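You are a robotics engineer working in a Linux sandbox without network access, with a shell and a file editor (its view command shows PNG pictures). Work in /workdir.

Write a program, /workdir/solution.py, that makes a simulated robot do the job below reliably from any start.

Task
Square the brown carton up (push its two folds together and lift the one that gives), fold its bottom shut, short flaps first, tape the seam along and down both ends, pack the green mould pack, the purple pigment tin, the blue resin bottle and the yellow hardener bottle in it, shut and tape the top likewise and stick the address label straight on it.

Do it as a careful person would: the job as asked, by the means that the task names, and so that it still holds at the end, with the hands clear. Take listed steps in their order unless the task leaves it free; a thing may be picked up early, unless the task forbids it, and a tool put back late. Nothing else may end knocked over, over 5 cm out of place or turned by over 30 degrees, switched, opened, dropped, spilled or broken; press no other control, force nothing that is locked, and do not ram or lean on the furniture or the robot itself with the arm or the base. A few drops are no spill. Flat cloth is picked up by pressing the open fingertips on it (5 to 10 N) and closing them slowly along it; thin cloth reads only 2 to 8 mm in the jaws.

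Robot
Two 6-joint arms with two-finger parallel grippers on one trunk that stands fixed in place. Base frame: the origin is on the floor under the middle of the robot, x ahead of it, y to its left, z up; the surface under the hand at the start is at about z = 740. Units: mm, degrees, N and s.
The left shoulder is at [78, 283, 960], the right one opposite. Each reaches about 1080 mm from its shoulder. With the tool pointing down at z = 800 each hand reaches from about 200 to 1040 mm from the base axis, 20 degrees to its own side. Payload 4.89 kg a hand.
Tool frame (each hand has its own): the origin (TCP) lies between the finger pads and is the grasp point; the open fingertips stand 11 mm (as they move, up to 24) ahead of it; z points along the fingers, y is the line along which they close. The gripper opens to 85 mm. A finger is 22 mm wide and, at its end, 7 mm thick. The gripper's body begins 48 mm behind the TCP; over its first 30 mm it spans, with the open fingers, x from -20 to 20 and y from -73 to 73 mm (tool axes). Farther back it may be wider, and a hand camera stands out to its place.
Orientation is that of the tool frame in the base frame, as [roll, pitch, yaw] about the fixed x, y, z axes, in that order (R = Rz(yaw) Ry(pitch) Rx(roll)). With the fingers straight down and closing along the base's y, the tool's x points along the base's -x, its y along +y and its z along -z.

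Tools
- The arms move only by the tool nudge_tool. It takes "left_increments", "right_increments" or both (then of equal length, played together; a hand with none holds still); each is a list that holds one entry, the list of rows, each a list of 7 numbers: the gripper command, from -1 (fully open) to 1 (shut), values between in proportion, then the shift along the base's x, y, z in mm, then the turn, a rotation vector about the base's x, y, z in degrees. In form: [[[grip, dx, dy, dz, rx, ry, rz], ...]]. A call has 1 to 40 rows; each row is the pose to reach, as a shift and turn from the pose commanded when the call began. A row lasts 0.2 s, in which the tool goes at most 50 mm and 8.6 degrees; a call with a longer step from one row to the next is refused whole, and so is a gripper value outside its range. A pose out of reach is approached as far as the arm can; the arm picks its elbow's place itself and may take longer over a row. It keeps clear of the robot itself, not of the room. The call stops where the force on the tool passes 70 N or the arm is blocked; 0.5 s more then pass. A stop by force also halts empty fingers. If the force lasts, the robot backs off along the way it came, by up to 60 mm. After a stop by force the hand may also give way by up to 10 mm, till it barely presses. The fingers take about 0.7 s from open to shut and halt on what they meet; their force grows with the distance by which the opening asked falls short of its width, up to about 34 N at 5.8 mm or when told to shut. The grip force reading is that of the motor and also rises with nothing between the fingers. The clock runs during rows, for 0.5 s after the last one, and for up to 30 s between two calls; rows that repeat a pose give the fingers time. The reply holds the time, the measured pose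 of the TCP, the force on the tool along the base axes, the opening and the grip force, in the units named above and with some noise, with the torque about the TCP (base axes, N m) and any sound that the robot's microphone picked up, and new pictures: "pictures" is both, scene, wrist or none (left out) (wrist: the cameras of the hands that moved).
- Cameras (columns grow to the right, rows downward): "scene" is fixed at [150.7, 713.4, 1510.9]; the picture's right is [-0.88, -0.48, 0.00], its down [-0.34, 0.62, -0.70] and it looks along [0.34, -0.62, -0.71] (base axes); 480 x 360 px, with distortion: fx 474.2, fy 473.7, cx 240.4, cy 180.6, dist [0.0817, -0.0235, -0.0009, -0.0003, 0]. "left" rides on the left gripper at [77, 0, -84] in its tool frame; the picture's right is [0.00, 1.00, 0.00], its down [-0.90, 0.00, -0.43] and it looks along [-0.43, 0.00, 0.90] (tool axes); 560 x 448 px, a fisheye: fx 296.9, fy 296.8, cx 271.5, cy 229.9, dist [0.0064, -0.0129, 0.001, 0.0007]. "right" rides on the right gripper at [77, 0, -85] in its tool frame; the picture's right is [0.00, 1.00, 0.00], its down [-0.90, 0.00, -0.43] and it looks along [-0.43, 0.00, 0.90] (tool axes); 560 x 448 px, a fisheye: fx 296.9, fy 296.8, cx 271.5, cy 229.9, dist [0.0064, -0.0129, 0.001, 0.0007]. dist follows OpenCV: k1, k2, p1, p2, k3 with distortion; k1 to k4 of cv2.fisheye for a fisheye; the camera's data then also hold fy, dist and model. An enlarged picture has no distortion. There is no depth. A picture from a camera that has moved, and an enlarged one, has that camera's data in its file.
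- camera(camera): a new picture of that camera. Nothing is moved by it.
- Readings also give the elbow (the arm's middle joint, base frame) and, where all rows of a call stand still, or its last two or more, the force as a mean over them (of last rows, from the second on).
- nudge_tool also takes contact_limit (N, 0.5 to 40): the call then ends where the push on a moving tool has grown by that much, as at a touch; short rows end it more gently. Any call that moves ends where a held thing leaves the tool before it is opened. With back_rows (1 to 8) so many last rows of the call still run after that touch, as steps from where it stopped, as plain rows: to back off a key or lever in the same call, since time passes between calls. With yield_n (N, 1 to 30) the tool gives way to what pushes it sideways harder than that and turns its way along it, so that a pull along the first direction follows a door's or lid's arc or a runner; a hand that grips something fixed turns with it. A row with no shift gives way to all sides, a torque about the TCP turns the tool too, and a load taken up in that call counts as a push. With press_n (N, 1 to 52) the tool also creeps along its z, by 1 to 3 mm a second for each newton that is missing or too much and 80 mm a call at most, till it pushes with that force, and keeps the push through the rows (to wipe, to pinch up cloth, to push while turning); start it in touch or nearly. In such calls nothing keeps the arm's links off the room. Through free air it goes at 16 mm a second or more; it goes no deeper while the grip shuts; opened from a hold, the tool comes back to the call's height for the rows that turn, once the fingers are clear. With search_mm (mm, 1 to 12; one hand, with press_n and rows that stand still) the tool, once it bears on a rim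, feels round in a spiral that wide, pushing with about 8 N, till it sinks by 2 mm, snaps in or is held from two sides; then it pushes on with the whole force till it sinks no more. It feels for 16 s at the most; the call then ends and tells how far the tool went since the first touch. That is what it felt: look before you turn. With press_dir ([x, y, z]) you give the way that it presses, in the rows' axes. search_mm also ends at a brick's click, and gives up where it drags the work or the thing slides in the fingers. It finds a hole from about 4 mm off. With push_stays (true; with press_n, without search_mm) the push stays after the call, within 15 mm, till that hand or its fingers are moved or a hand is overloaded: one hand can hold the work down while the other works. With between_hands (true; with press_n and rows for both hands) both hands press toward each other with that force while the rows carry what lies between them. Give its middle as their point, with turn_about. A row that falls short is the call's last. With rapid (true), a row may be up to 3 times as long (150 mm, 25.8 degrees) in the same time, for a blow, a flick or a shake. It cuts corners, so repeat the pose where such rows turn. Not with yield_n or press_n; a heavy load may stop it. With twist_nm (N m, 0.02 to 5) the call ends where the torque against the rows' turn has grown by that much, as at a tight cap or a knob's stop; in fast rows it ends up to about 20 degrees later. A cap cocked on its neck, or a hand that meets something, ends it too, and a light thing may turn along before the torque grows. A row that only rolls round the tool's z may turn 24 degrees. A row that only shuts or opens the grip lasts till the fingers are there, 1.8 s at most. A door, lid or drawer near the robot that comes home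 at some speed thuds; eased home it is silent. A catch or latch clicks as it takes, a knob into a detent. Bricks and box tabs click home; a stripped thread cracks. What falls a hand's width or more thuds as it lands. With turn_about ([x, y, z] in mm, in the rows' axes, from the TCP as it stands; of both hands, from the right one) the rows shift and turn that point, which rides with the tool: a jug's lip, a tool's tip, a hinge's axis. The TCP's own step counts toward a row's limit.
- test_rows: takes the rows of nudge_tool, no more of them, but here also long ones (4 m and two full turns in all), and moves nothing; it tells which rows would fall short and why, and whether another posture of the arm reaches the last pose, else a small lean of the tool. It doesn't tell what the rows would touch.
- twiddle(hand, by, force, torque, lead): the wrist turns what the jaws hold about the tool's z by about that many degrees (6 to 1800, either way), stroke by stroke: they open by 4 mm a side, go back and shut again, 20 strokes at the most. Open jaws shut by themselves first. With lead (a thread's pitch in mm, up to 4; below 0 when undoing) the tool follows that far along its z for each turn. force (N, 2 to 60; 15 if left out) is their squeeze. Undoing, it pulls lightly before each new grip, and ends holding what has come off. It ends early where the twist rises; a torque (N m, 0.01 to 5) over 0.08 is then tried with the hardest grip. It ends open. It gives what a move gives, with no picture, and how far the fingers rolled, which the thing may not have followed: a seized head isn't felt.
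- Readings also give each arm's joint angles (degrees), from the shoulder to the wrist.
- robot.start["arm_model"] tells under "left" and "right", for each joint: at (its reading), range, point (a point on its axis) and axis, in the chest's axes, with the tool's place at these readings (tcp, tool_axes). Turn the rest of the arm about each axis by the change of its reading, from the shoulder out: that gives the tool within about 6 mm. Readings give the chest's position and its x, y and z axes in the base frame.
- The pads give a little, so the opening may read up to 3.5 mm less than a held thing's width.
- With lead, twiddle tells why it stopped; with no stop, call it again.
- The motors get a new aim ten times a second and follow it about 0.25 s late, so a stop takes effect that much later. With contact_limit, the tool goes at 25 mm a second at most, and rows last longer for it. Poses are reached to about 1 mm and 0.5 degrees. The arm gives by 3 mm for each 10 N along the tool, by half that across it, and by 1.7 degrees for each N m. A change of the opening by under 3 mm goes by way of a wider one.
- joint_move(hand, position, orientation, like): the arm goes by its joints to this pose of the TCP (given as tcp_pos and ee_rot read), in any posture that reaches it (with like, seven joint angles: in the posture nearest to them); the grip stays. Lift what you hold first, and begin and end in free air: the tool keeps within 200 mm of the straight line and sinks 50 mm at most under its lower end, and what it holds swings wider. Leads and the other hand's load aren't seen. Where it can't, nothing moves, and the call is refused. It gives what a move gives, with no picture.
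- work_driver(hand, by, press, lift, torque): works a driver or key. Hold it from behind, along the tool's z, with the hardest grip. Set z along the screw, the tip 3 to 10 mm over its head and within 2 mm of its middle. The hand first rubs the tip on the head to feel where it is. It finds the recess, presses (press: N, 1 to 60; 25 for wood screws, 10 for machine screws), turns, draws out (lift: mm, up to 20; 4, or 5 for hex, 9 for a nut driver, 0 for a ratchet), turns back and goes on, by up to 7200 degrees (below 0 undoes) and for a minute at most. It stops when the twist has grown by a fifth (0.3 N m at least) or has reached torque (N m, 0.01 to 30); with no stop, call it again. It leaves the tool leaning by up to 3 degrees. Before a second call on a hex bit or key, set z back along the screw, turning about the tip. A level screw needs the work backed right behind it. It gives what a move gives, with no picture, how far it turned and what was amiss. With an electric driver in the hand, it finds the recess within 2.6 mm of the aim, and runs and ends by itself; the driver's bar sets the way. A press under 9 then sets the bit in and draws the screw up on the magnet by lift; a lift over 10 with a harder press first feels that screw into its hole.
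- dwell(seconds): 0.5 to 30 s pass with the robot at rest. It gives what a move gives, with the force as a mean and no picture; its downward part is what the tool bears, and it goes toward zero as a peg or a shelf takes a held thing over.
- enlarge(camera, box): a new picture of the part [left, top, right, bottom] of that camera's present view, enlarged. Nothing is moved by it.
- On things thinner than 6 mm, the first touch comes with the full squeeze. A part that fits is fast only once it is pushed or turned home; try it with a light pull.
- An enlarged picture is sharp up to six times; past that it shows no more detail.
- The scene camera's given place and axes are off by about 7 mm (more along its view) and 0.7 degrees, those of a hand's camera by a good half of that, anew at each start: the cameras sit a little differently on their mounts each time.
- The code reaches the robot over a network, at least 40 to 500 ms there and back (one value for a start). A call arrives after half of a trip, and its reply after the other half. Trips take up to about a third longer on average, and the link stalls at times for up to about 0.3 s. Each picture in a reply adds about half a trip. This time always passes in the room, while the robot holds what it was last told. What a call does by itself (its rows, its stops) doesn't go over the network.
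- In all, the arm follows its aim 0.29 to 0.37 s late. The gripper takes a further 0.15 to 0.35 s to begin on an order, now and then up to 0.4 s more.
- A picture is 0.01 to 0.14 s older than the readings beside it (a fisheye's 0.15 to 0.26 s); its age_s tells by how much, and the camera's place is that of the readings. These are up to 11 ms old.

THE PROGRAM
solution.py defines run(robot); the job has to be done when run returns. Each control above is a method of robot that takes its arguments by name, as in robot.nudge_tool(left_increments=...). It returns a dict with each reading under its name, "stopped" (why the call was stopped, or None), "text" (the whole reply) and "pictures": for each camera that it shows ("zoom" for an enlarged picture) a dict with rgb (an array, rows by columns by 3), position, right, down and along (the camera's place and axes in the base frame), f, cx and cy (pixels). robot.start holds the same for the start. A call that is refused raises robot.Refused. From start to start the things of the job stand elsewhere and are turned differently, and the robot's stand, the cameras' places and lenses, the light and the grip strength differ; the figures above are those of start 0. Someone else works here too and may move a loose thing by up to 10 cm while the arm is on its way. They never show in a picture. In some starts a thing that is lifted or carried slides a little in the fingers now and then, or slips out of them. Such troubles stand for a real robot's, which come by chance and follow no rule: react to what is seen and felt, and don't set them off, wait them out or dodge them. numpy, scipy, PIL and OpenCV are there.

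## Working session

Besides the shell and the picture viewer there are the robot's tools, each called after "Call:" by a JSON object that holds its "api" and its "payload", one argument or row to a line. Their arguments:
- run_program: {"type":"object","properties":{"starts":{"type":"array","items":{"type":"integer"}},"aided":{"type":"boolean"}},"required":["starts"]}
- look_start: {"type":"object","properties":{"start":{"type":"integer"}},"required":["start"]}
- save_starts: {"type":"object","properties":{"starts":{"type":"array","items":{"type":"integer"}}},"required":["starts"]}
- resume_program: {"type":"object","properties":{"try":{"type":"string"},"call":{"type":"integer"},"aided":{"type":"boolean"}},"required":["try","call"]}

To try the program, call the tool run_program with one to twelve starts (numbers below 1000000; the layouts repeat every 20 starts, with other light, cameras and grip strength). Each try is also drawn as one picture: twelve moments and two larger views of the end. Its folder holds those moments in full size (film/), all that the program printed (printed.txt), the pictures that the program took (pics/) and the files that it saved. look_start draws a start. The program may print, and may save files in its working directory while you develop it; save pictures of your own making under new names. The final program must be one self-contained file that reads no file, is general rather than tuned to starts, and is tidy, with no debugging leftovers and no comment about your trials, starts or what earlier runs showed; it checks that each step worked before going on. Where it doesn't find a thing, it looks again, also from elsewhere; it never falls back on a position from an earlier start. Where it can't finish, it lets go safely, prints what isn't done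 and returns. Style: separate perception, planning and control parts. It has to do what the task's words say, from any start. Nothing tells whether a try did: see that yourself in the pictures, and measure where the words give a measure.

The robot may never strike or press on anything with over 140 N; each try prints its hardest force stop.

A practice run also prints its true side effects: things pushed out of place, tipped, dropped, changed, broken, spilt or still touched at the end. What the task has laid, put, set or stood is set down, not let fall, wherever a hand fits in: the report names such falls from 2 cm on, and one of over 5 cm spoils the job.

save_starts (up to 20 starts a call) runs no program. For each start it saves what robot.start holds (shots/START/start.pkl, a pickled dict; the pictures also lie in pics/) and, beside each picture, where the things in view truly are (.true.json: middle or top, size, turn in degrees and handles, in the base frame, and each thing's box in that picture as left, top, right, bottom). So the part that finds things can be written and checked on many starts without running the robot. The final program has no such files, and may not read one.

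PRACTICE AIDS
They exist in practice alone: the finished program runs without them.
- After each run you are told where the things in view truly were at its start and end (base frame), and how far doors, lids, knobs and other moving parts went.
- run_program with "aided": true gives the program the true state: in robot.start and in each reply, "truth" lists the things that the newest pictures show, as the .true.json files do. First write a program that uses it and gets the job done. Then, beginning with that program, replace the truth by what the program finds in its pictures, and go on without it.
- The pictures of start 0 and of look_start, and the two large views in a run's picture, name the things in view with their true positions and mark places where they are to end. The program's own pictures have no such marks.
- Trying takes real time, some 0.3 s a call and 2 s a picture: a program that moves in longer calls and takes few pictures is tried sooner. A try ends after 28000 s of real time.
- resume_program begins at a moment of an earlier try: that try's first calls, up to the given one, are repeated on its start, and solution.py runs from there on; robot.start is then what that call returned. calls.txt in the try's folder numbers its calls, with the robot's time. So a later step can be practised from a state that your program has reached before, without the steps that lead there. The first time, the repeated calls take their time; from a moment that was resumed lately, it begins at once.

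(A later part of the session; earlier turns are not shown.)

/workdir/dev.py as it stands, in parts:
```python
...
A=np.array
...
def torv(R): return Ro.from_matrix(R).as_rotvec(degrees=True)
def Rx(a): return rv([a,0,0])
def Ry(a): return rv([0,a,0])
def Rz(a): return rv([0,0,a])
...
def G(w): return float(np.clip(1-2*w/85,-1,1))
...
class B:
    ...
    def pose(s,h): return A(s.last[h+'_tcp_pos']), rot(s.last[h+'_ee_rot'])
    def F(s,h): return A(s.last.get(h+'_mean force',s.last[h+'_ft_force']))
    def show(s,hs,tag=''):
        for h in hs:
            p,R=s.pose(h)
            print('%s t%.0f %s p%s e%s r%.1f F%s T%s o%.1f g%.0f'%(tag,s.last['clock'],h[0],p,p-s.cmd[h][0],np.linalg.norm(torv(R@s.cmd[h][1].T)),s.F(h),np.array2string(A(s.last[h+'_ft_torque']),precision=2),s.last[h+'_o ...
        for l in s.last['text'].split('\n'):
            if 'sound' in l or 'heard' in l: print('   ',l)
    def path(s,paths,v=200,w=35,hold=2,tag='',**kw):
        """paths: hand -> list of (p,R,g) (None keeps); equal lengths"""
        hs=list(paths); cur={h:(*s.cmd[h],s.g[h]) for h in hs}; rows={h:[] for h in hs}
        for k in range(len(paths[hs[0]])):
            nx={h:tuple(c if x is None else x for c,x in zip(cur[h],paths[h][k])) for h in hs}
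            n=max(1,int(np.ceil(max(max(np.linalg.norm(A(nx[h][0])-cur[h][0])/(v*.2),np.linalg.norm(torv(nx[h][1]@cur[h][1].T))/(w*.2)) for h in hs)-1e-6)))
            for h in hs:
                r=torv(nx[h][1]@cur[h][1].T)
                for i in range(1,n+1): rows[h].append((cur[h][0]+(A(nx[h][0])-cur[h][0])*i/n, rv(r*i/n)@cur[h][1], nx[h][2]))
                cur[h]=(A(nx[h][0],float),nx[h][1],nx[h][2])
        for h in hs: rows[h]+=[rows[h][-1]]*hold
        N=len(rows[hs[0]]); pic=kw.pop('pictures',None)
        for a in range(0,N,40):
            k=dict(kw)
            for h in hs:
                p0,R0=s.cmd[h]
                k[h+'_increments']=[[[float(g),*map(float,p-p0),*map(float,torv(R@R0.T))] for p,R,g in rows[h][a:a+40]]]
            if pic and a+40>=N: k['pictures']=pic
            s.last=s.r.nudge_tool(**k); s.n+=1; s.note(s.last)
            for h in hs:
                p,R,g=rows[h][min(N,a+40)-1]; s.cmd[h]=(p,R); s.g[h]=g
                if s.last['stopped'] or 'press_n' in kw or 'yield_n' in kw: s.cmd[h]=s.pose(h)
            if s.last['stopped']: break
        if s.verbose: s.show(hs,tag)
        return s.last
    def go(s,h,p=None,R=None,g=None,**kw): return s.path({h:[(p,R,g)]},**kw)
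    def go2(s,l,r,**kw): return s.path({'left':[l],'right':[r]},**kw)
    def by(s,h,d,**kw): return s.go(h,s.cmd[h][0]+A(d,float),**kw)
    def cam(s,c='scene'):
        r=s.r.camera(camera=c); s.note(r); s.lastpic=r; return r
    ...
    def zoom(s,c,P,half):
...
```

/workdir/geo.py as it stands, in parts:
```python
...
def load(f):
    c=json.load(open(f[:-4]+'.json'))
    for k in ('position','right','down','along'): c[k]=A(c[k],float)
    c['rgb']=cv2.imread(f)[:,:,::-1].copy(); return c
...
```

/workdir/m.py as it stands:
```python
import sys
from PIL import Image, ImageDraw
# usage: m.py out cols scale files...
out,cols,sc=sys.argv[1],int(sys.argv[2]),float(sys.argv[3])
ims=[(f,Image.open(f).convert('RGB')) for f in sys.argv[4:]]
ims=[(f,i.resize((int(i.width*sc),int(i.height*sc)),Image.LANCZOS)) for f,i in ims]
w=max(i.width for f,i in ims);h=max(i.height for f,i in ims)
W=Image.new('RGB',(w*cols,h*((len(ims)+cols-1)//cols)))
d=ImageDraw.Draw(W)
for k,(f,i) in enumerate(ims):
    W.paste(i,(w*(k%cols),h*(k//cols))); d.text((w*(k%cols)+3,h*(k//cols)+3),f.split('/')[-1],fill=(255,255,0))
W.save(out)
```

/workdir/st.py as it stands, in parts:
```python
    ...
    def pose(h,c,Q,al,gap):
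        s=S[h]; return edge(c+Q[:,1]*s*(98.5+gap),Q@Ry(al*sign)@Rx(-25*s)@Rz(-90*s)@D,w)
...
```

View /workdir/runs/013_start9/film.png

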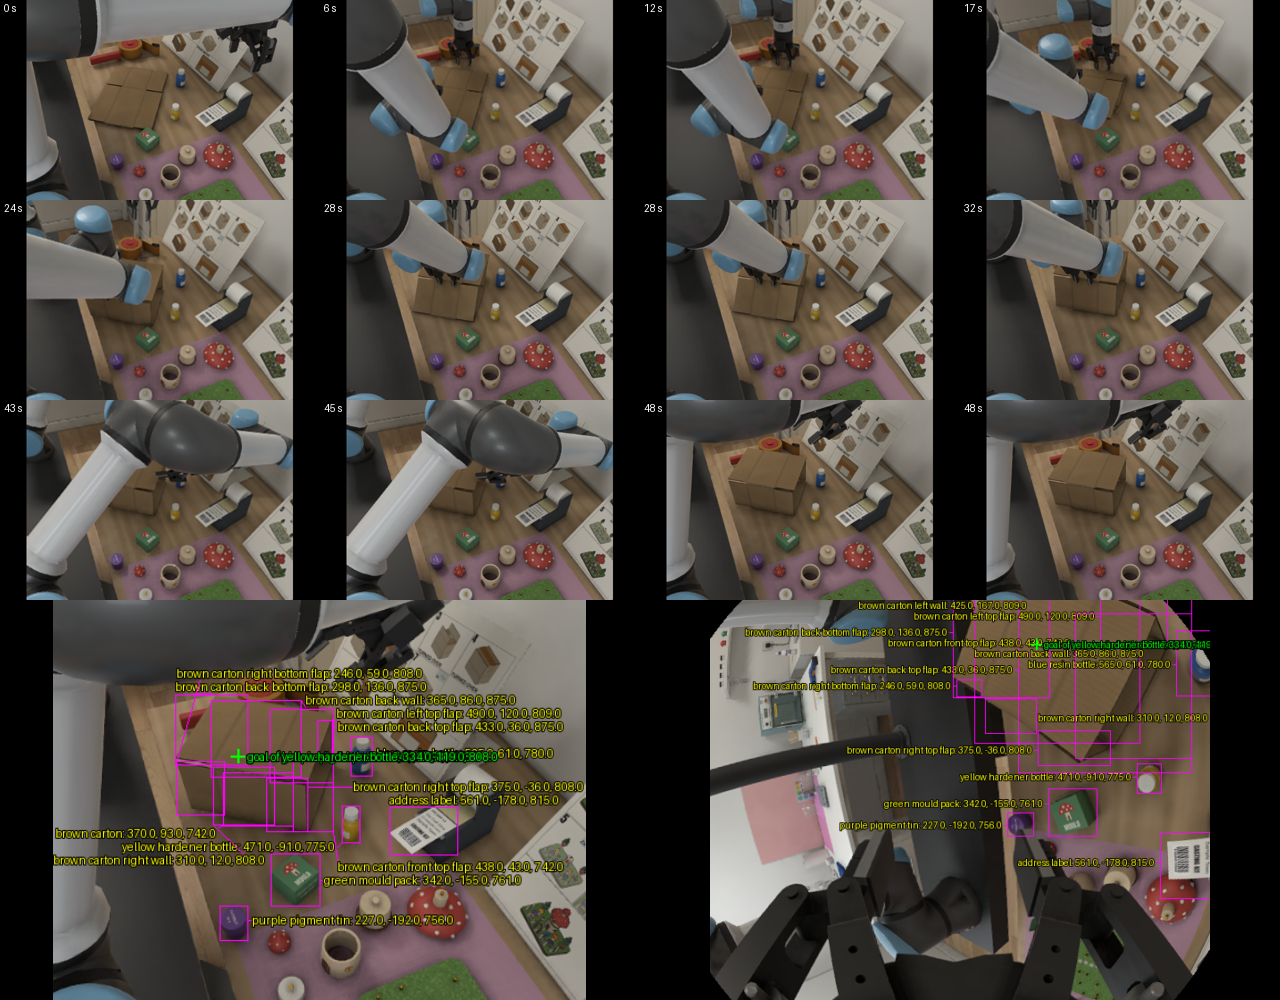

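View /workdir/v/b.png

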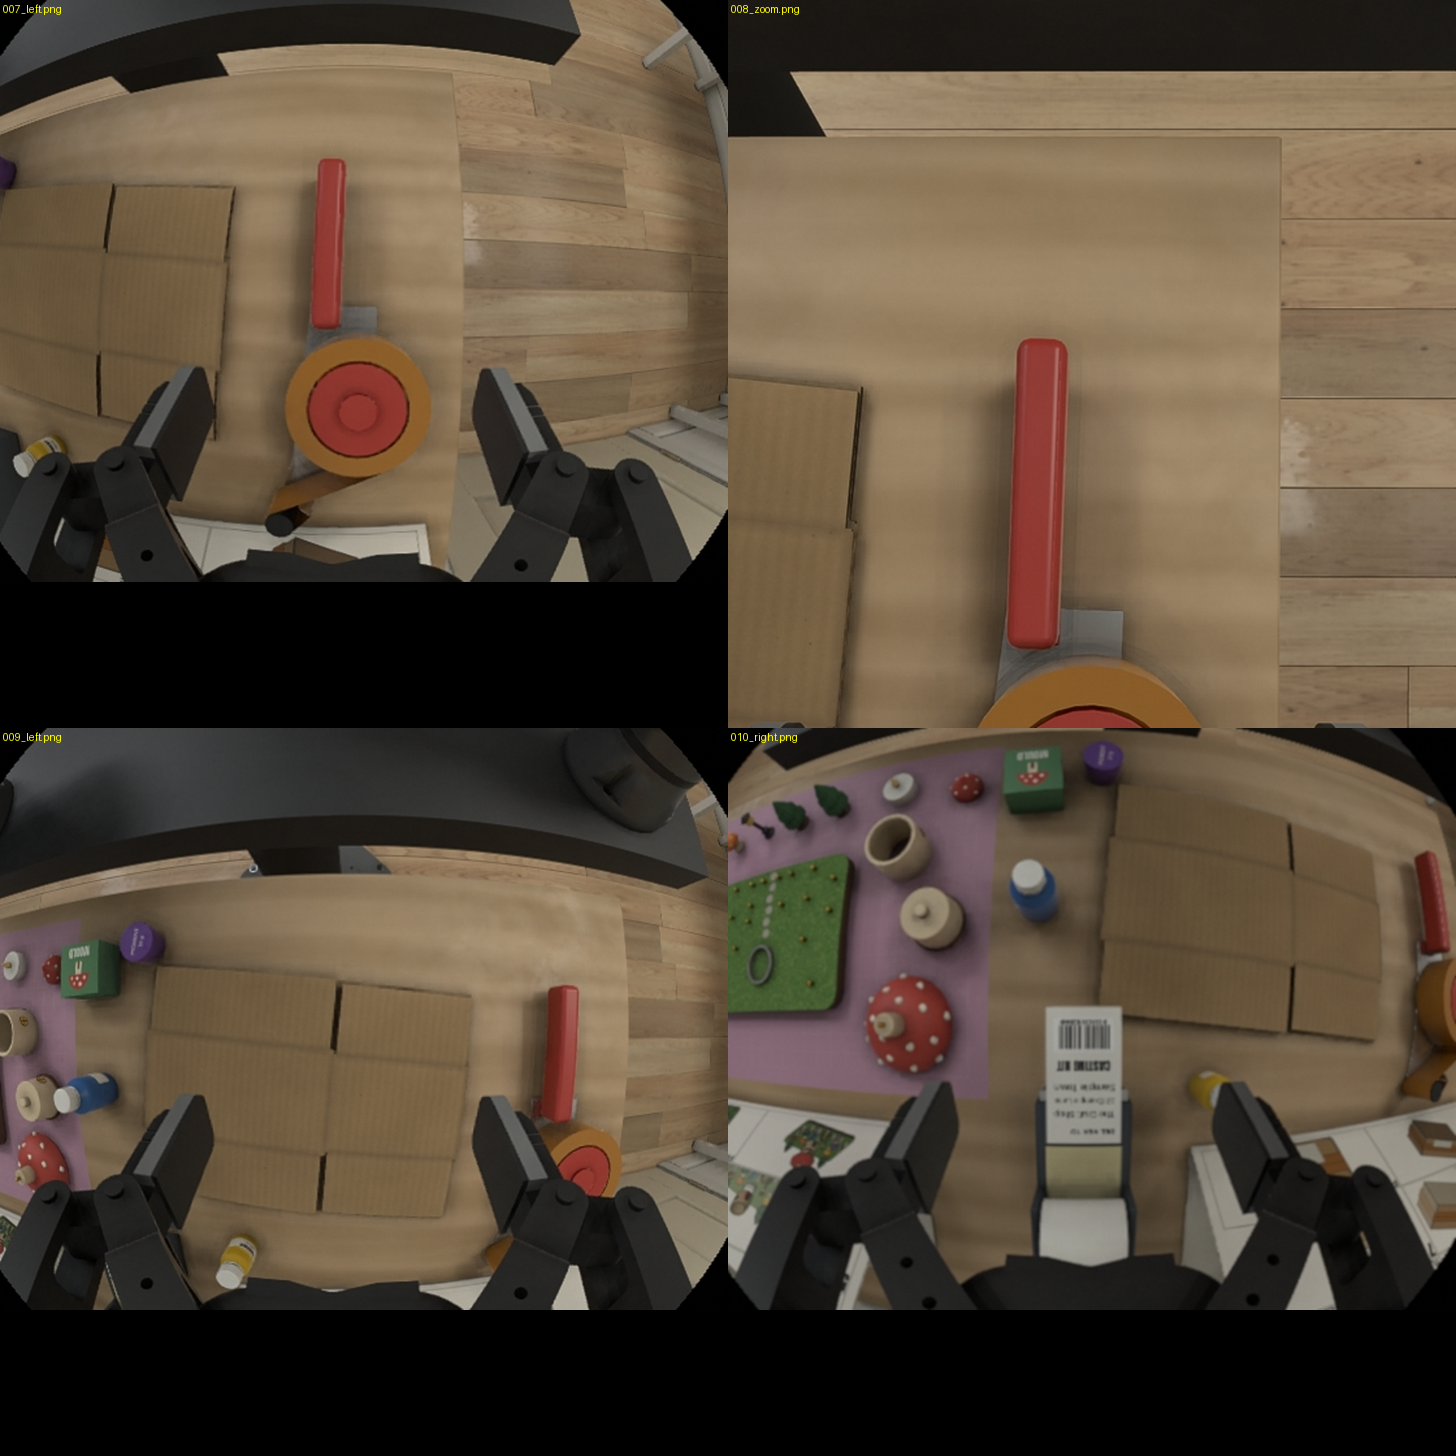

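```bash
cd /workdir; python3 - <<'E'
import pickle
s=pickle.load(open('shots/9/start.pkl','rb'))
print(s['text'][:1500]); 
for h in ('left','right'):
    m=s['arm_model'][h]
    for k,v in m.items(): print(h,k,v)
E
```

```text
clock: 0.0
left_tcp_pos: [540.4, 344.1, 1005.5]
left_ee_rot: [180.0, 0.0, -180.0]
left_ft_force: [-0.3, -0.4, -0.2]
left_ft_torque: [0.02, 0.01, 0.0]
left_opening: 85.2
left_grasp_force: 0.1
left_joint angles: [-7.0, 0.1, 0.0, 110.5, 110.5, 90.0, -7.0]
left_elbow: [60.9, 411.8, 1384.7]
right_tcp_pos: [590.5, -213.3, 1063.2]
right_ee_rot: [-180.0, 0.0, 180.0]
right_ft_force: [0.2, 1.1, -0.1]
right_ft_torque: [-0.01, -0.03, -0.01]
right_opening: 85.1
right_grasp_force: 0.2
right_joint angles: [7.7, 9.3, 0.0, 91.7, 100.9, 90.0, 7.7]
right_elbow: [128.6, -404.9, 1379.5]
chest position: [-0.1, 0.0, 959.9]
chest axes: [[1.0, 0.0, 0.0], [0.0, 1.0, 0.0], [0.0, 0.0, 1.0]]
left at [-7.02, 0.06, 0.0, 110.47, 110.53, 90.0, -7.01]
left range [[-170.0, 170.0], [-95.0, 112.0], [0.0, 0.0], [2.0, 164.0], [-66.0, 273.0], [-170.0, 170.0], [-175.0, 175.0]]
left point [[60.0, 420.0, 0.0], [76.9, 283.0, 0.0], [76.9, 283.0, 0.0], [61.3, 413.1, 425.0], [425.6, 457.9, 287.5], [441.2, 331.9, 287.5], [540.4, 344.1, 187.5]]
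left axis [[0.0, 0.0, -1.0], [-0.1221, 0.9925, 0.0], [0.0, 0.0, 0.0], [-0.1221, 0.9925, 0.0], [0.1221, -0.9925, 0.0], [0.9925, 0.1221, 0.0], [0.0, 0.0, 1.0]]
left slides [False, False, False, False, False, False, False]
left tcp [540.4, 344.1, 45.4]
left tool_axes [[-1.0, 0.0, 0.0], [0.0, 1.0, 0.0], [0.0, 0.0, -1.0]]
right at [7.67, 9.26, 0.0, 91.66, 100.92, 90.0, 7.67]
right range [[-170.0, 170.0], [-95.0, 112.0], [0.0, 0.0], [2.0, 164.0], [-66.0, 273.0], [-170.0, 170.0], [-175.0, 175.0]]
right point [[60.0, -420.0, 0.0], [41.6, -283.2, 0.0], [41.6, -283.2, 0.0], [126.9, -403.9, 419.5], [508.3, -352.6, 345.2], [491.4, -226.7, 345.2], [590.5, -213.3, 245.2]]
right axis [[0.0, 0.0, 1.0], [-0.1335, 0.9911, 0.0], [0.0, 0.0, 0.0], [-0.1335, 0.9911, 0.0], [0.1335, -0.9911, 0.0], [-0.9911, -0.1335, 0.0], [0.0, 0.0, -1.0]]
right slides [False, False, False, False, False, False, False]
right tcp [590.5, -213.3, 103.1]
right tool_axes [[-1.0, 0.0, 0.0], [0.0, 1.0, 0.0], [0.0, 0.0, -1.0]]
```

```bash
cd /workdir; python3 - <<'E'
import re
s=open('dev.py').read()
s=s.replace("""            if s.last['stopped']: break
""","""                e=np.linalg.norm(s.pose(h)[0]-s.cmd[h][0]); er=np.linalg.norm(torv(s.pose(h)[1]@s.cmd[h][1].T))
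                if e>25 or er>10: print('DESYNC',h,round(e),round(er),s.last[h+'_joint angles'],s.odd()); raise SystemError('desync')
            if s.last['stopped'] and (s.verbose or 'contact_limit' not in kw): print('STOP',tag,s.last['stopped'])
            if s.last['stopped']: break
""")
s=s.replace("    def F(s,h)","""    def odd(s): return ' | '.join(l for l in s.last['text'].split('\\n') if not l.startswith(('left_','right_','clock','chest')))[:600]
    def F(s,h)""")
s=s.replace(", ('STOP '+str(s.last['stopped'])) if s.last['stopped'] else '')",")")
open('dev.py','w').write(s)
E
cat > solution.py <<'E'
import sys; sys.path.insert(0,'/workdir')
from st import *
def run(robot):
    b=B(robot); b.verbose=False
    t=b.truth['red tape gun']; C=A(t['centre'],float); Q=Rz(t['yaw']); print(t)
    gp=A([-48,-18,0.]); gR=Ry(-20)@D
    P=C+Q@gp; R=Q@gR
    b.go2((P+Z*120,R,G(60)),(A([480,-120,950.]),Rx(60)@D,-1.)); b.go('left',P); b.go('left',g=1,hold=5); b.show(['left'],'grip')
    def gun():
        t=b.truth['red tape gun']; p,R=b.pose('left'); print('   gun',t['centre'],t['yaw'],t['tilt'],'in tool',R.T@(A(t['centre'])-p))
    b.cam('left'); gun()
    b.by('left',[0,0,40],v=50,hold=4); b.show(['left'],'lift'); b.cam(); gun()
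    b.by('left',[0,0,220],hold=4); b.show(['left'],'lift'); b.cam(); gun()
    ro=A([141.5,-51,0.])
    def at(p,Qg): return (A(p,float)+Qg@(gp-ro),Qg@gR,1.)
    Qg=Ry(90)
    b.go('left',*at([290,300,800],Qg),hold=4); b.show(['left'],'vert'); b.cam(); gun(); print(b.last['left_joint angles'])
    b.go('left',*at([290,300,765],Qg),hold=4)
    b.by('left',[0,0,-30],contact_limit=5,v=20); b.show(['left'],'touch'); print(b.odd())
    b.by('left',[0,0,-3],hold=4); b.show(['left'],'press'); b.zoom('scene',[290,270,780],50)
    for i in range(4): b.by('left',[0,-25,0],v=40,hold=3); b.show(['left'],'drag'); 
    b.zoom('scene',[290,230,780],60); r=b.cam('right'); gun()
    print([t['name'] for t in r['truth']])
    b.by('left',[0,0,30],v=40,hold=3); b.show(['left'],'up'); b.zoom('scene',[290,230,780],60); b.cam('left'); print(b.odd())
E
```

```text
(no output)
```

Call:
{"api": "run_program", "payload": {
  "starts": [3],
  "aided": true
}}

```text
start 3: the program ran to its end; ended at 38 s after 23 calls; force stops 0; side effects: parcel tape gun is still touched; picture: runs/014_start3/film.png
truly, at the start (base frame, mm): brown carton middle [484.0, 70.0, 742.0], turned -93.0 degrees; green mould pack middle [357.0, -225.0, 761.0], turned -91.0 degrees; brown carton inside top [440.0, 72.0, 808.0], turned -93.0 degrees; purple pigment tin middle [335.0, -40.0, 756.0], turned 156.0 degrees; blue resin bottle middle [656.0, -36.0, 780.0], turned -128.0 degrees; yellow hardener bottle middle [556.0, -219.0, 775.0], turned -7.0 degrees; address label middle [655.0, -194.0, 815.0], turned -86.0 degrees; upper cottage storey middle [535.0, -308.0, 767.0], turned -110.0 degrees; red cottage roof middle [632.0, -338.0, 771.0], turned -90.0 degrees; lower cottage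 storey middle [457.0, -353.0, 763.0], turned -75.0 degrees; red tape gun middle [503.0, 263.0, 769.0], turned 3.0 degrees; label feeder middle [735.0, -189.0, 808.0], turned -86.0 degrees; garden base middle [532.0, -538.0, 753.0], turned -90.0 degrees; red turret top middle [382.0, -293.0, 754.0], turned -90.0 degrees; brown carton left top flap middle [566.0, 96.0, 748.0], turned to 0.0 degrees (shut 90.0, open 0.0); battery tea light middle [372.0, -373.0, 757.0], turned -90.0 degrees
truly, at the end (base frame, mm): brown carton middle [484.0, 70.0, 742.0], turned -93.0 degrees; green mould pack middle [357.0, -225.0, 761.0], turned -91.0 degrees; brown carton inside top [440.0, 72.0, 808.0], turned -93.0 degrees; purple pigment tin middle [335.0, -40.0, 756.0], turned 156.0 degrees; blue resin bottle middle [656.0, -36.0, 780.0], turned -128.0 degrees; yellow hardener bottle middle [556.0, -219.0, 775.0], turned -7.0 degrees; address label middle [655.0, -194.0, 815.0], turned -86.0 degrees; red tape gun middle [276.0, 249.0, 900.0], turned -179.0 degrees; brown carton right wall middle [475.0, -90.0, 744.0], turned to 2.0 degrees (shut 90.0, open 0.0); brown carton back wall middle [477.0, -60.0, 750.0], turned to 178.0 degrees (shut 90.0, open 0.0); brown carton right top flap middle [555.0, -94.0, 744.0], turned to -0.0 degrees (shut 90.0, open 0.0); brown carton back top flap middle [561.0, -64.0, 750.0], turned to 0.0 degrees (shut 90.0, open 0.0); brown carton right bottom flap middle [396.0, -85.0, 744.0], turned to -0.0 degrees (shut 90.0, open 0.0); brown carton back bottom flap middle [393.0, -55.0, 750.0], turned to 0.0 degrees (shut 90.0, open 0.0); brown carton left bottom flap middle [406.0, 104.0, 748.0], turned to 0.0 degrees (shut 90.0, open 0.0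); upper cottage storey middle [535.0, -308.0, 767.0], turned -110.0 degrees
truly, parts that move: brown carton left top flap turns from 90 (shut) to 0 (open) degrees: 0 at the start, 0 to 0 on the way, 0 at the end; brown carton left wall turns from 90 (shut) to 0 (open) degrees: 2 at the start, 2 to 2 on the way, 2 at the end; brown carton left bottom flap turns from 90 (shut) to 0 (open) degrees: 0 at the start, 0 to 0 on the way, 0 at the end; brown carton right wall turns from 90 (shut) to 0 (open) degrees: 2 at the start, 2 to 2 on the way, 2 at the end; brown carton back wall turns from 90 (shut) to 0 (open) degrees: 178 at the start, 178 to 178 on the way, 178 at the end; brown carton right top flap turns from 90 (shut) to 0 (open) degrees: -0 at the start, -0 to -0 on the way, -0 at the end; brown carton back top flap turns from 90 (shut) to 0 (open) degrees: 0 at the start, 0 to 0 on the way, 0 at the end; brown carton right bottom flap turns from 90 (shut) to 0 (open) degrees: -0 at the start, -0 to -0 on the way, -0 at the end
{'name': 'red tape gun', 'centre': [503.0, 263.0, 769.0], 'size': [307.0, 125.0, 58.0], 'yaw': 3.0, 'tilt': 0, 'foot_top_z': [740.0, 798.0], 'handles': [[410.0, 242.0, 769.0]]}
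grip t8 l p[456.2 244.6 771. ] e[0.2 2.1 2. ] r0.4 F[-0.1 -0.1  0.7] T[ 0.14  0.07 -0.04] o22.1 g26
   gun [503.0, 264.0, 769.0] 2.0 0 in tool [-44.   17.1  18.4]
lift t10 l p[456.7 242.4 808.5] e[ 0.7 -0.1 -0.5] r0.3 F[-0.  -0.1 -3.2] T[-0.13  0.13 -0.01] o22.1 g26
   gun [506.0, 262.0, 799.0] 2.0 12 in tool [-43.9  17.2  26.1]
lift t14 l p[ 454.   242.2 1028. ] e[-2.  -0.3 -1. ] r0.4 F[-0.2 -0.3 -3.7] T[-0.1   0.33  0.01] o22.1 g26
   gun [504.0, 262.0, 1013.0] 3.0 20 in tool [-42.9  17.4  31.3]
vert t18 l p[288.7 331.5 990.5] e[-1.3 -1.5  1. ] r0.4 F[-0.3 -0.1 -4. ] T[-0.03 -0.09  0.03] o22.1 g26
   gun [274.0, 349.0, 939.0] -179.0 110 in tool [-43.2  17.8  31.4]
[-6.0, 10.7, 0.0, 111.7, 52.6, 95.3, -2.3]
touch t23 l p[290.1 332.5 925.7] e[ 0.1 -0.5  1.2] r0.3 F[ 0.1 -0.3 -4.4] T[-0.08 -0.09 -0.02] o22.1 g26
left joints allow a turn about the tool's z of: [170.0, -170.0]
press t25 l p[289.7 332.3 921.5] e[-0.3 -0.7  0. ] r0.3 F[ 0.   0.1 -3.8] T[-0.08 -0.08  0.  ] o22.1 g26
drag t28 l p[290.2 307.2 921.7] e[ 0.2 -0.8  0.2] r0.3 F[ 0.2 -0.6 -4.1] T[-0.08 -0.1   0.05] o22.1 g26
drag t30 l p[290.  282.7 921. ] e[ 0.  -0.3 -0.5] r0.3 F[-0.2 -0.2 -4. ] T[-0.08 -0.09 -0.01] o22.1 g25
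drag t32 l p[290.  257.2 920.7] e[ 0.  -0.8 -0.8] r0.3 F[ 0.  -0.5 -4.2] T[-0.1  -0.11  0.  ] o22.1 g26
drag t34 l p[290.7 231.7 920.9] e[ 0.7 -1.3 -0.6] r0.3 F[ 0.1 -0.1 -3.8] T[-0.07 -0.12 -0.03] o22.1 g26
   gun [276.0, 249.0, 870.0] -179.0 110 in tool [-42.7  17.6  31.2]
['brown carton', 'green mould pack', 'brown carton inside', 'purple pigment tin', 'blue resin bottle', 'yellow hardener bottle', 'address label', 'red tape gun', 'brown carton right wall', 'brown carton back wall', 'brown carton right top flap', 'brown carton back top flap', 'brown carton right bottom flap', 'brown carton back bottom flap', 'brown carton left bottom flap', 'brown carton front bottom flap']
up t37 l p[291.  232.1 951. ] e[ 1.  -0.9 -0.5] r0.3 F[ 0.1  0.2 -4. ] T[-0.09 -0.11  0.01] o22.1 g26
left joints allow a turn about the tool's z of: [170.0, -170.0]
```

```bash
cd /workdir; ls runs/014_start3/pics/*.png; python3 m.py v/a.png 4 1 $(ls runs/014_start3/pics/*.png | tail -n +4)
```

```text
runs/014_start3/pics/000_left.png
runs/014_start3/pics/000_right.png
runs/014_start3/pics/000_scene.png
runs/014_start3/pics/005_left.png
runs/014_start3/pics/007_scene.png
runs/014_start3/pics/009_scene.png
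runs/014_start3/pics/011_scene.png
runs/014_start3/pics/016_zoom.png
runs/014_start3/pics/022_zoom.png
runs/014_start3/pics/023_right.png
runs/014_start3/pics/026_zoom.png
runs/014_start3/pics/027_left.png
```

View /workdir/v/a.png

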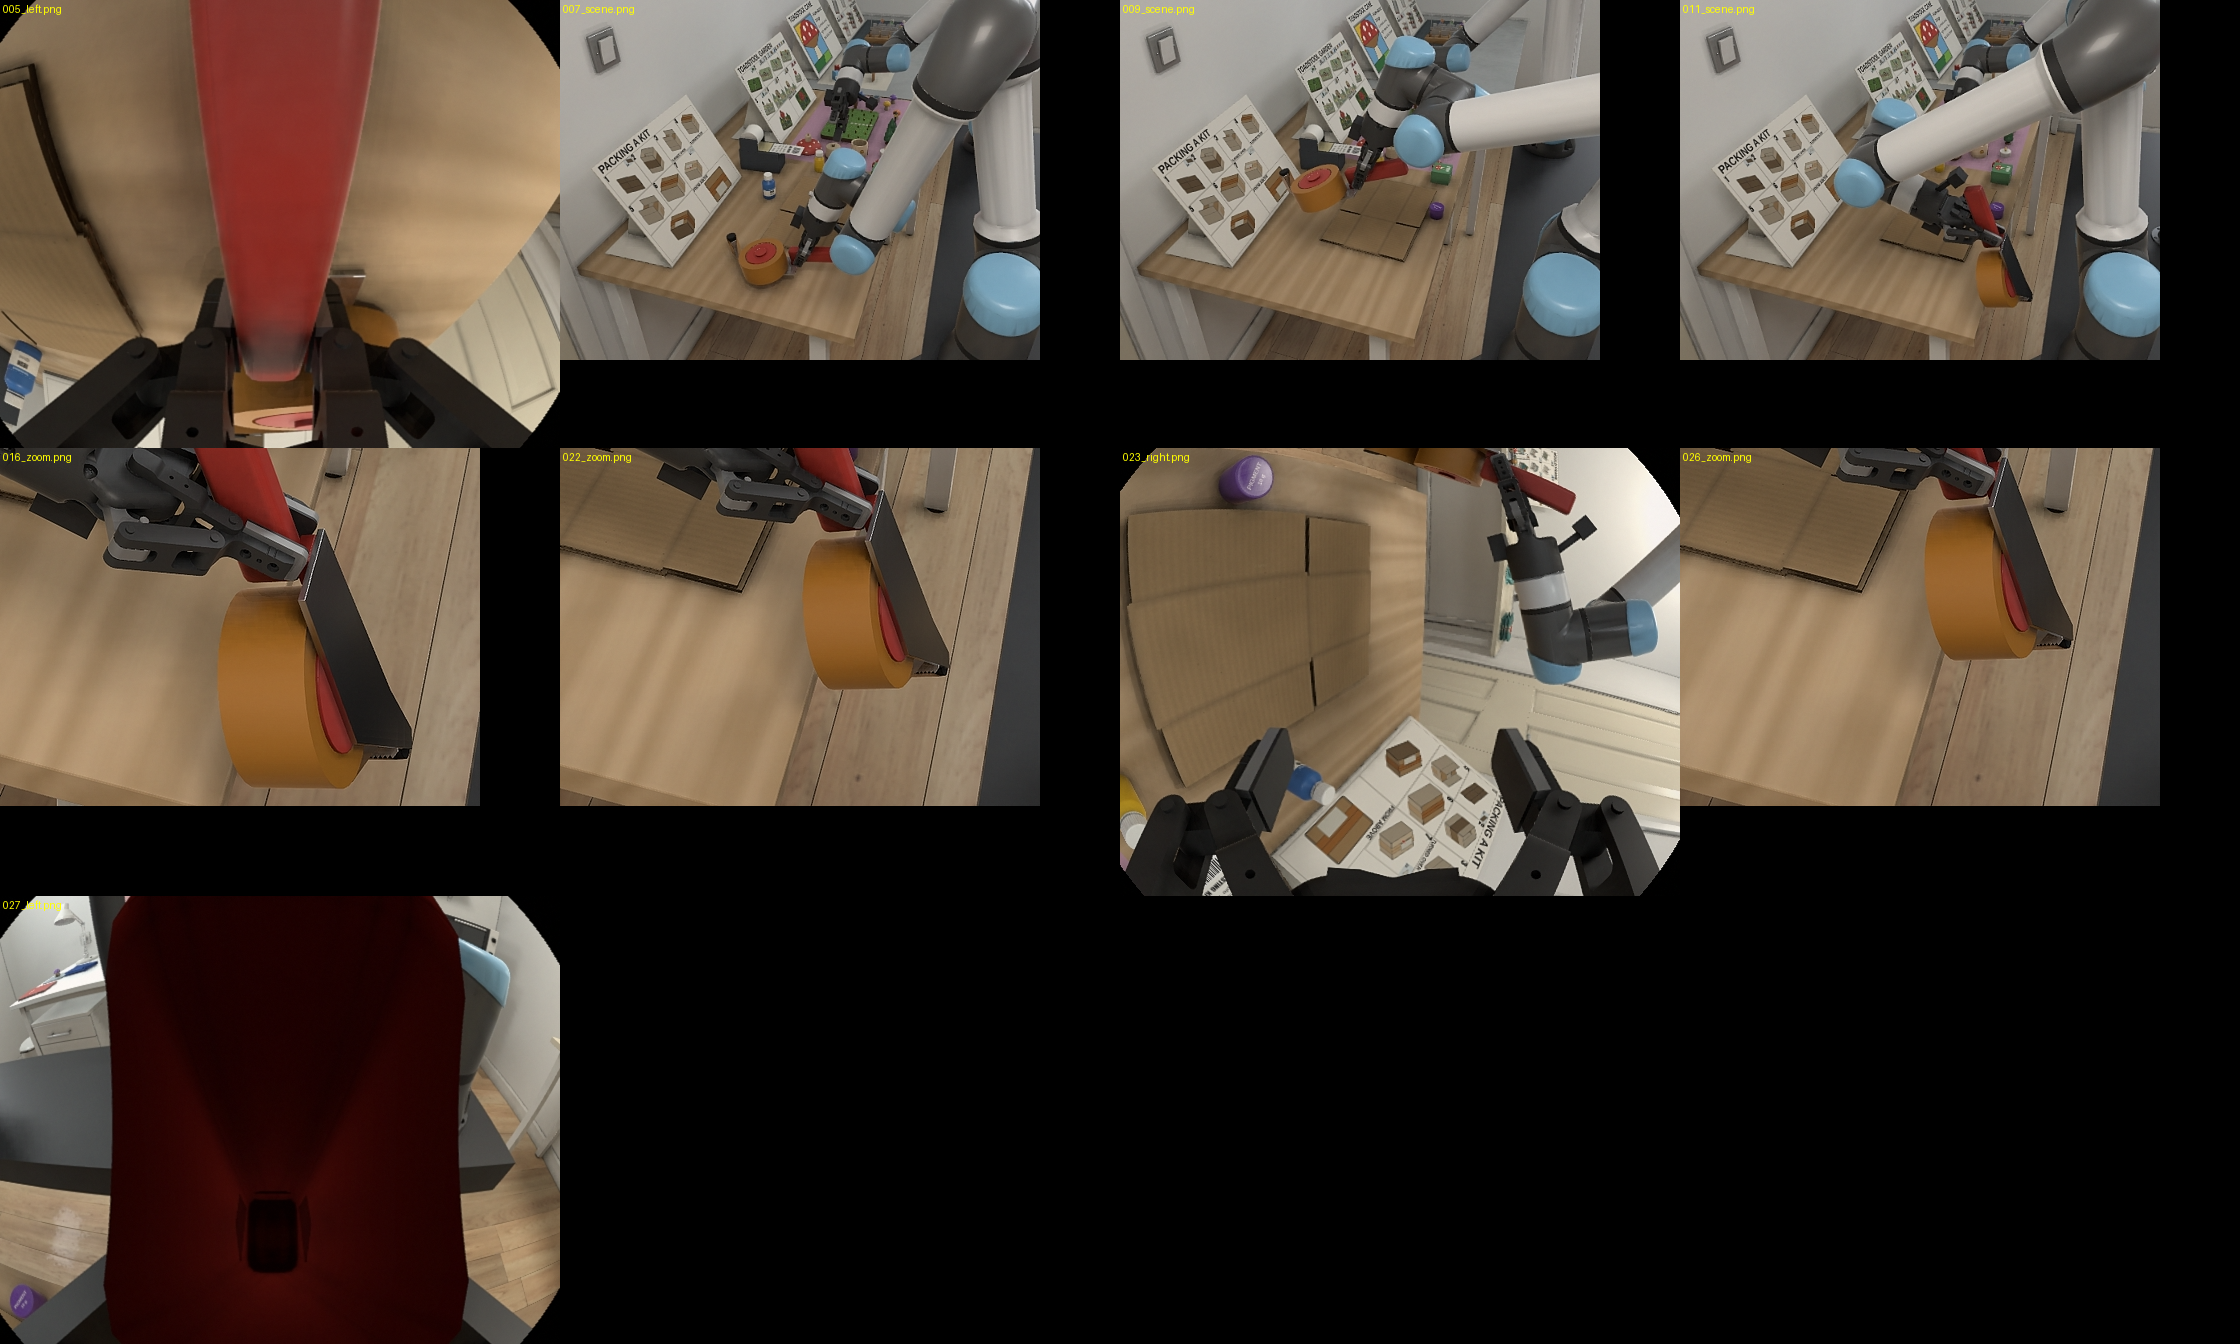

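```bash
cd /workdir; cat runs/014_start3/calls.txt | head -12 | tr '\n' ';'
cat > solution.py <<'E'
import sys; sys.path.insert(0,'/workdir')
from st import *
def run(robot):
    b=B(robot); b.verbose=False
    gp=A([-48,-18,0.]); gR=Ry(-40)@D
    def gun():
        t=b.truth['red tape gun']; p,R=b.pose('left'); print('   gun',t['centre'],t['yaw'],t['tilt'],'in tool',R.T@(A(t['centre'])-p))
    ro=A([141.5,-51,0.])
    def at(p,Qg): return (A(p,float)+Qg@(gp-ro),Qg@gR,1.)
    Qg=Ry(90)
    b.go2(at([300,340,800],Qg),(A([330,0,900.]),Rx(60)@Rz(-90)@D,-1.),hold=4); b.show(['left'],'vert'); b.cam(); gun(); print(b.last['left_joint angles'])
    b.go('left',*at([300,340,765],Qg),hold=4)
    b.by('left',[0,0,-30],contact_limit=4,v=20); b.show(['left'],'touch'); print(b.odd())
    b.by('left',[0,0,-2],hold=4); b.show(['left'],'press'); b.cam('right')
    for i in range(5): b.by('left',[0,-20,0],v=40,hold=3); b.show(['left'],'drag'); 
    b.zoom('scene',[290,270,760],60); r=b.cam('right'); gun()
    print([t['name'] for t in r['truth'] if 'brown' not in t['name']])
    b.by('left',[0,0,15],v=40,hold=3); b.show(['left'],'up')
    b.by('left',[0,0,25],v=40,hold=3); b.show(['left'],'up'); b.zoom('scene',[290,270,760],60); b.cam('right'); print(b.odd())
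E
```

```text
1 3.0 s nudge_tool;2 4.9 s nudge_tool;3 7.7 s nudge_tool;4 7.9 s camera;5 10.5 s nudge_tool;6 10.7 s camera;7 13.7 s nudge_tool;8 13.9 s camera;9 18.2 s nudge_tool;10 18.4 s camera;11 20.4 s nudge_tool;12 23.3 s nudge_tool;
```

Call:
{"api": "resume_program", "payload": {
  "try": "014_start3",
  "call": 8,
  "aided": true
}}

```text
start 3: the program ran to its end; ended at 40 s after 17 calls; force stops 0; side effects: parcel tape gun is still touched; picture: runs/015_start3/film.png
truly, at the start (base frame, mm): brown carton middle [484.0, 70.0, 742.0], turned -93.0 degrees; green mould pack middle [357.0, -225.0, 761.0], turned -91.0 degrees; brown carton inside top [440.0, 72.0, 808.0], turned -93.0 degrees; purple pigment tin middle [335.0, -40.0, 756.0], turned 156.0 degrees; blue resin bottle middle [656.0, -36.0, 780.0], turned -128.0 degrees; yellow hardener bottle middle [556.0, -219.0, 775.0], turned -7.0 degrees; address label middle [655.0, -194.0, 815.0], turned -86.0 degrees; upper cottage storey middle [535.0, -308.0, 767.0], turned -110.0 degrees; red cottage roof middle [632.0, -338.0, 771.0], turned -90.0 degrees; lower cottage storey middle [457.0, -353.0, 763.0], turned -75.0 degrees; red tape gun middle [503.0, 263.0, 769.0], turned 3.0 degrees; label feeder middle [735.0, -189.0, 808.0], turned -86.0 degrees; garden base middle [532.0, -538.0, 753.0], turned -90.0 degrees; red turret top middle [382.0, -293.0, 754.0], turned -90.0 degrees; brown carton left top flap middle [566.0, 96.0, 748.0], turned to 0.0 degrees (shut 90.0, open 0.0); battery tea light middle [372.0, -373.0, 757.0], turned -90.0 degrees
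truly, at the end (base frame, mm): brown carton middle [484.0, 70.0, 742.0], turned -93.0 degrees; green mould pack middle [357.0, -225.0, 761.0], turned -91.0 degrees; brown carton inside top [440.0, 72.0, 808.0], turned -93.0 degrees; purple pigment tin middle [335.0, -40.0, 756.0], turned 156.0 degrees; blue resin bottle middle [656.0, -36.0, 780.0], turned -128.0 degrees; yellow hardener bottle middle [556.0, -219.0, 775.0], turned -7.0 degrees; address label middle [655.0, -194.0, 815.0], turned -86.0 degrees; red tape gun middle [306.0, 291.0, 932.0], turned 82.0 degrees; brown carton back bottom flap middle [393.0, -55.0, 750.0], turned to 0.0 degrees (shut 90.0, open 0.0); brown carton front bottom flap middle [400.0, 75.0, 742.0], turned to 0.0 degrees (shut 90.0, open 0.0); brown carton left bottom flap middle [406.0, 104.0, 748.0], turned to 0.0 degrees (shut 90.0, open 0.0); brown carton back wall middle [477.0, -60.0, 750.0], turned to 178.0 degrees (shut 90.0, open 0.0); brown carton left wall middle [486.0, 100.0, 748.0], turned to 2.0 degrees (shut 90.0, open 0.0); brown carton back top flap middle [561.0, -64.0, 750.0], turned to 0.0 degrees (shut 90.0, open 0.0); brown carton front top flap middle [568.0, 66.0, 742.0], turned to 0.0 degrees (shut 90.0, open 0.0); brown carton left top flap middle [566.0, 96.0, 748.0], turned to 0.0 degrees (shut 90.0, open 0.0)
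truly, parts that move: brown carton left top flap turns from 90 (shut) to 0 (open) degrees: 0 at the start, 0 to 0 on the way, 0 at the end; brown carton left wall turns from 90 (shut) to 0 (open) degrees: 2 at the start, 2 to 2 on the way, 2 at the end; brown carton left bottom flap turns from 90 (shut) to 0 (open) degrees: 0 at the start, 0 to 0 on the way, 0 at the end; brown carton right wall turns from 90 (shut) to 0 (open) degrees: 2 at the start, 2 to 2 on the way, 2 at the end; brown carton back wall turns from 90 (shut) to 0 (open) degrees: 178 at the start, 178 to 178 on the way, 178 at the end; brown carton right top flap turns from 90 (shut) to 0 (open) degrees: -0 at the start, -0 to -0 on the way, -0 at the end; brown carton back top flap turns from 90 (shut) to 0 (open) degrees: 0 at the start, 0 to 0 on the way, 0 at the end; brown carton right bottom flap turns from 90 (shut) to 0 (open) degrees: -0 at the start, -0 to -0 on the way, -0 at the end
vert t18 l p[301.4 372.  992.1] e[ 1.4 -1.   2.6] r0.5 F[-0.2  0.3 -4. ] T[-0.11 -0.04 -0.02] o21.9 g26
   gun [305.0, 389.0, 939.0] 137.0 90 in tool [-42.8  16.8  31.8]
[-11.6, -2.2, 0.0, 116.3, 65.2, 99.1, -7.6]
touch t22 l p[301.9 372.1 946.6] e[0. 0. 0.] r0.0 F[ 0.5  0.4 -4.3] T[-0.09 -0.02 -0.02] o21.9 g26
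left joints allow a turn about the tool's z of: [160.0, -180.0] | stopped in row 4 (left hand): the force on the tool changed by as much as was asked; the commanded pose now lies on the row's line, as far along as the tool got
press t24 l p[302.6 372.6 946.5] e[0.7 0.5 1.9] r0.1 F[-0.6  0.8  2.4] T[-0.21  0.03  0.  ] o21.9 g26
drag t26 l p[302.6 353.8 946.5] e[0.7 1.7 1.9] r0.1 F[-0.2  0.7  3.4] T[-0.17 -0.05 -0.02] o21.9 g26
drag t28 l p[302.4 333.1 946.5] e[0.5 1.  1.9] r0.2 F[0.1 1.1 7.4] T[-0.21 -0.05  0.02] o21.9 g26
drag t30 l p[302.8 313.  946.7] e[0.9 0.9 2.1] r0.2 F[0.4 0.8 7.5] T[-0.23 -0.03 -0.01] o21.9 g26
drag t32 l p[303.  292.6 946.5] e[1.1 0.5 1.9] r0.1 F[-0.1  0.5  4. ] T[-0.18 -0.02 -0.04] o21.9 g26
drag t34 l p[302.5 271.5 946.5] e[ 0.6 -0.6  1.9] r0.1 F[0.1 0.7 4.1] T[-0.18 -0.06 -0.03] o21.9 g26
   gun [306.0, 289.0, 893.0] -37.0 90 in tool [-43.   17.6  32. ]
['green mould pack', 'purple pigment tin', 'blue resin bottle', 'yellow hardener bottle', 'address label', 'red tape gun']
up t37 l p[302.8 272.5 961.2] e[0.9 0.4 1.6] r0.1 F[-0.   0.1 -3.6] T[-0.08 -0.01 -0.01] o21.9 g26
up t39 l p[302.7 273.2 985.3] e[0.8 1.1 0.7] r0.1 F[-0.   0.4 -4.1] T[-0.05  0.01 -0.04] o21.9 g26
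left joints allow a turn about the tool's z of: [170.0, -170.0]
```

```bash
cd /workdir; ls runs/015_start3/pics/*.png; python3 m.py v/a.png 3 1.2 $(ls runs/015_start3/pics/*.png | tail -n 5)
```

```text
runs/015_start3/pics/011_scene.png
runs/015_start3/pics/013_scene.png
runs/015_start3/pics/018_right.png
runs/015_start3/pics/025_zoom.png
runs/015_start3/pics/026_right.png
runs/015_start3/pics/030_zoom.png
runs/015_start3/pics/031_right.png
```

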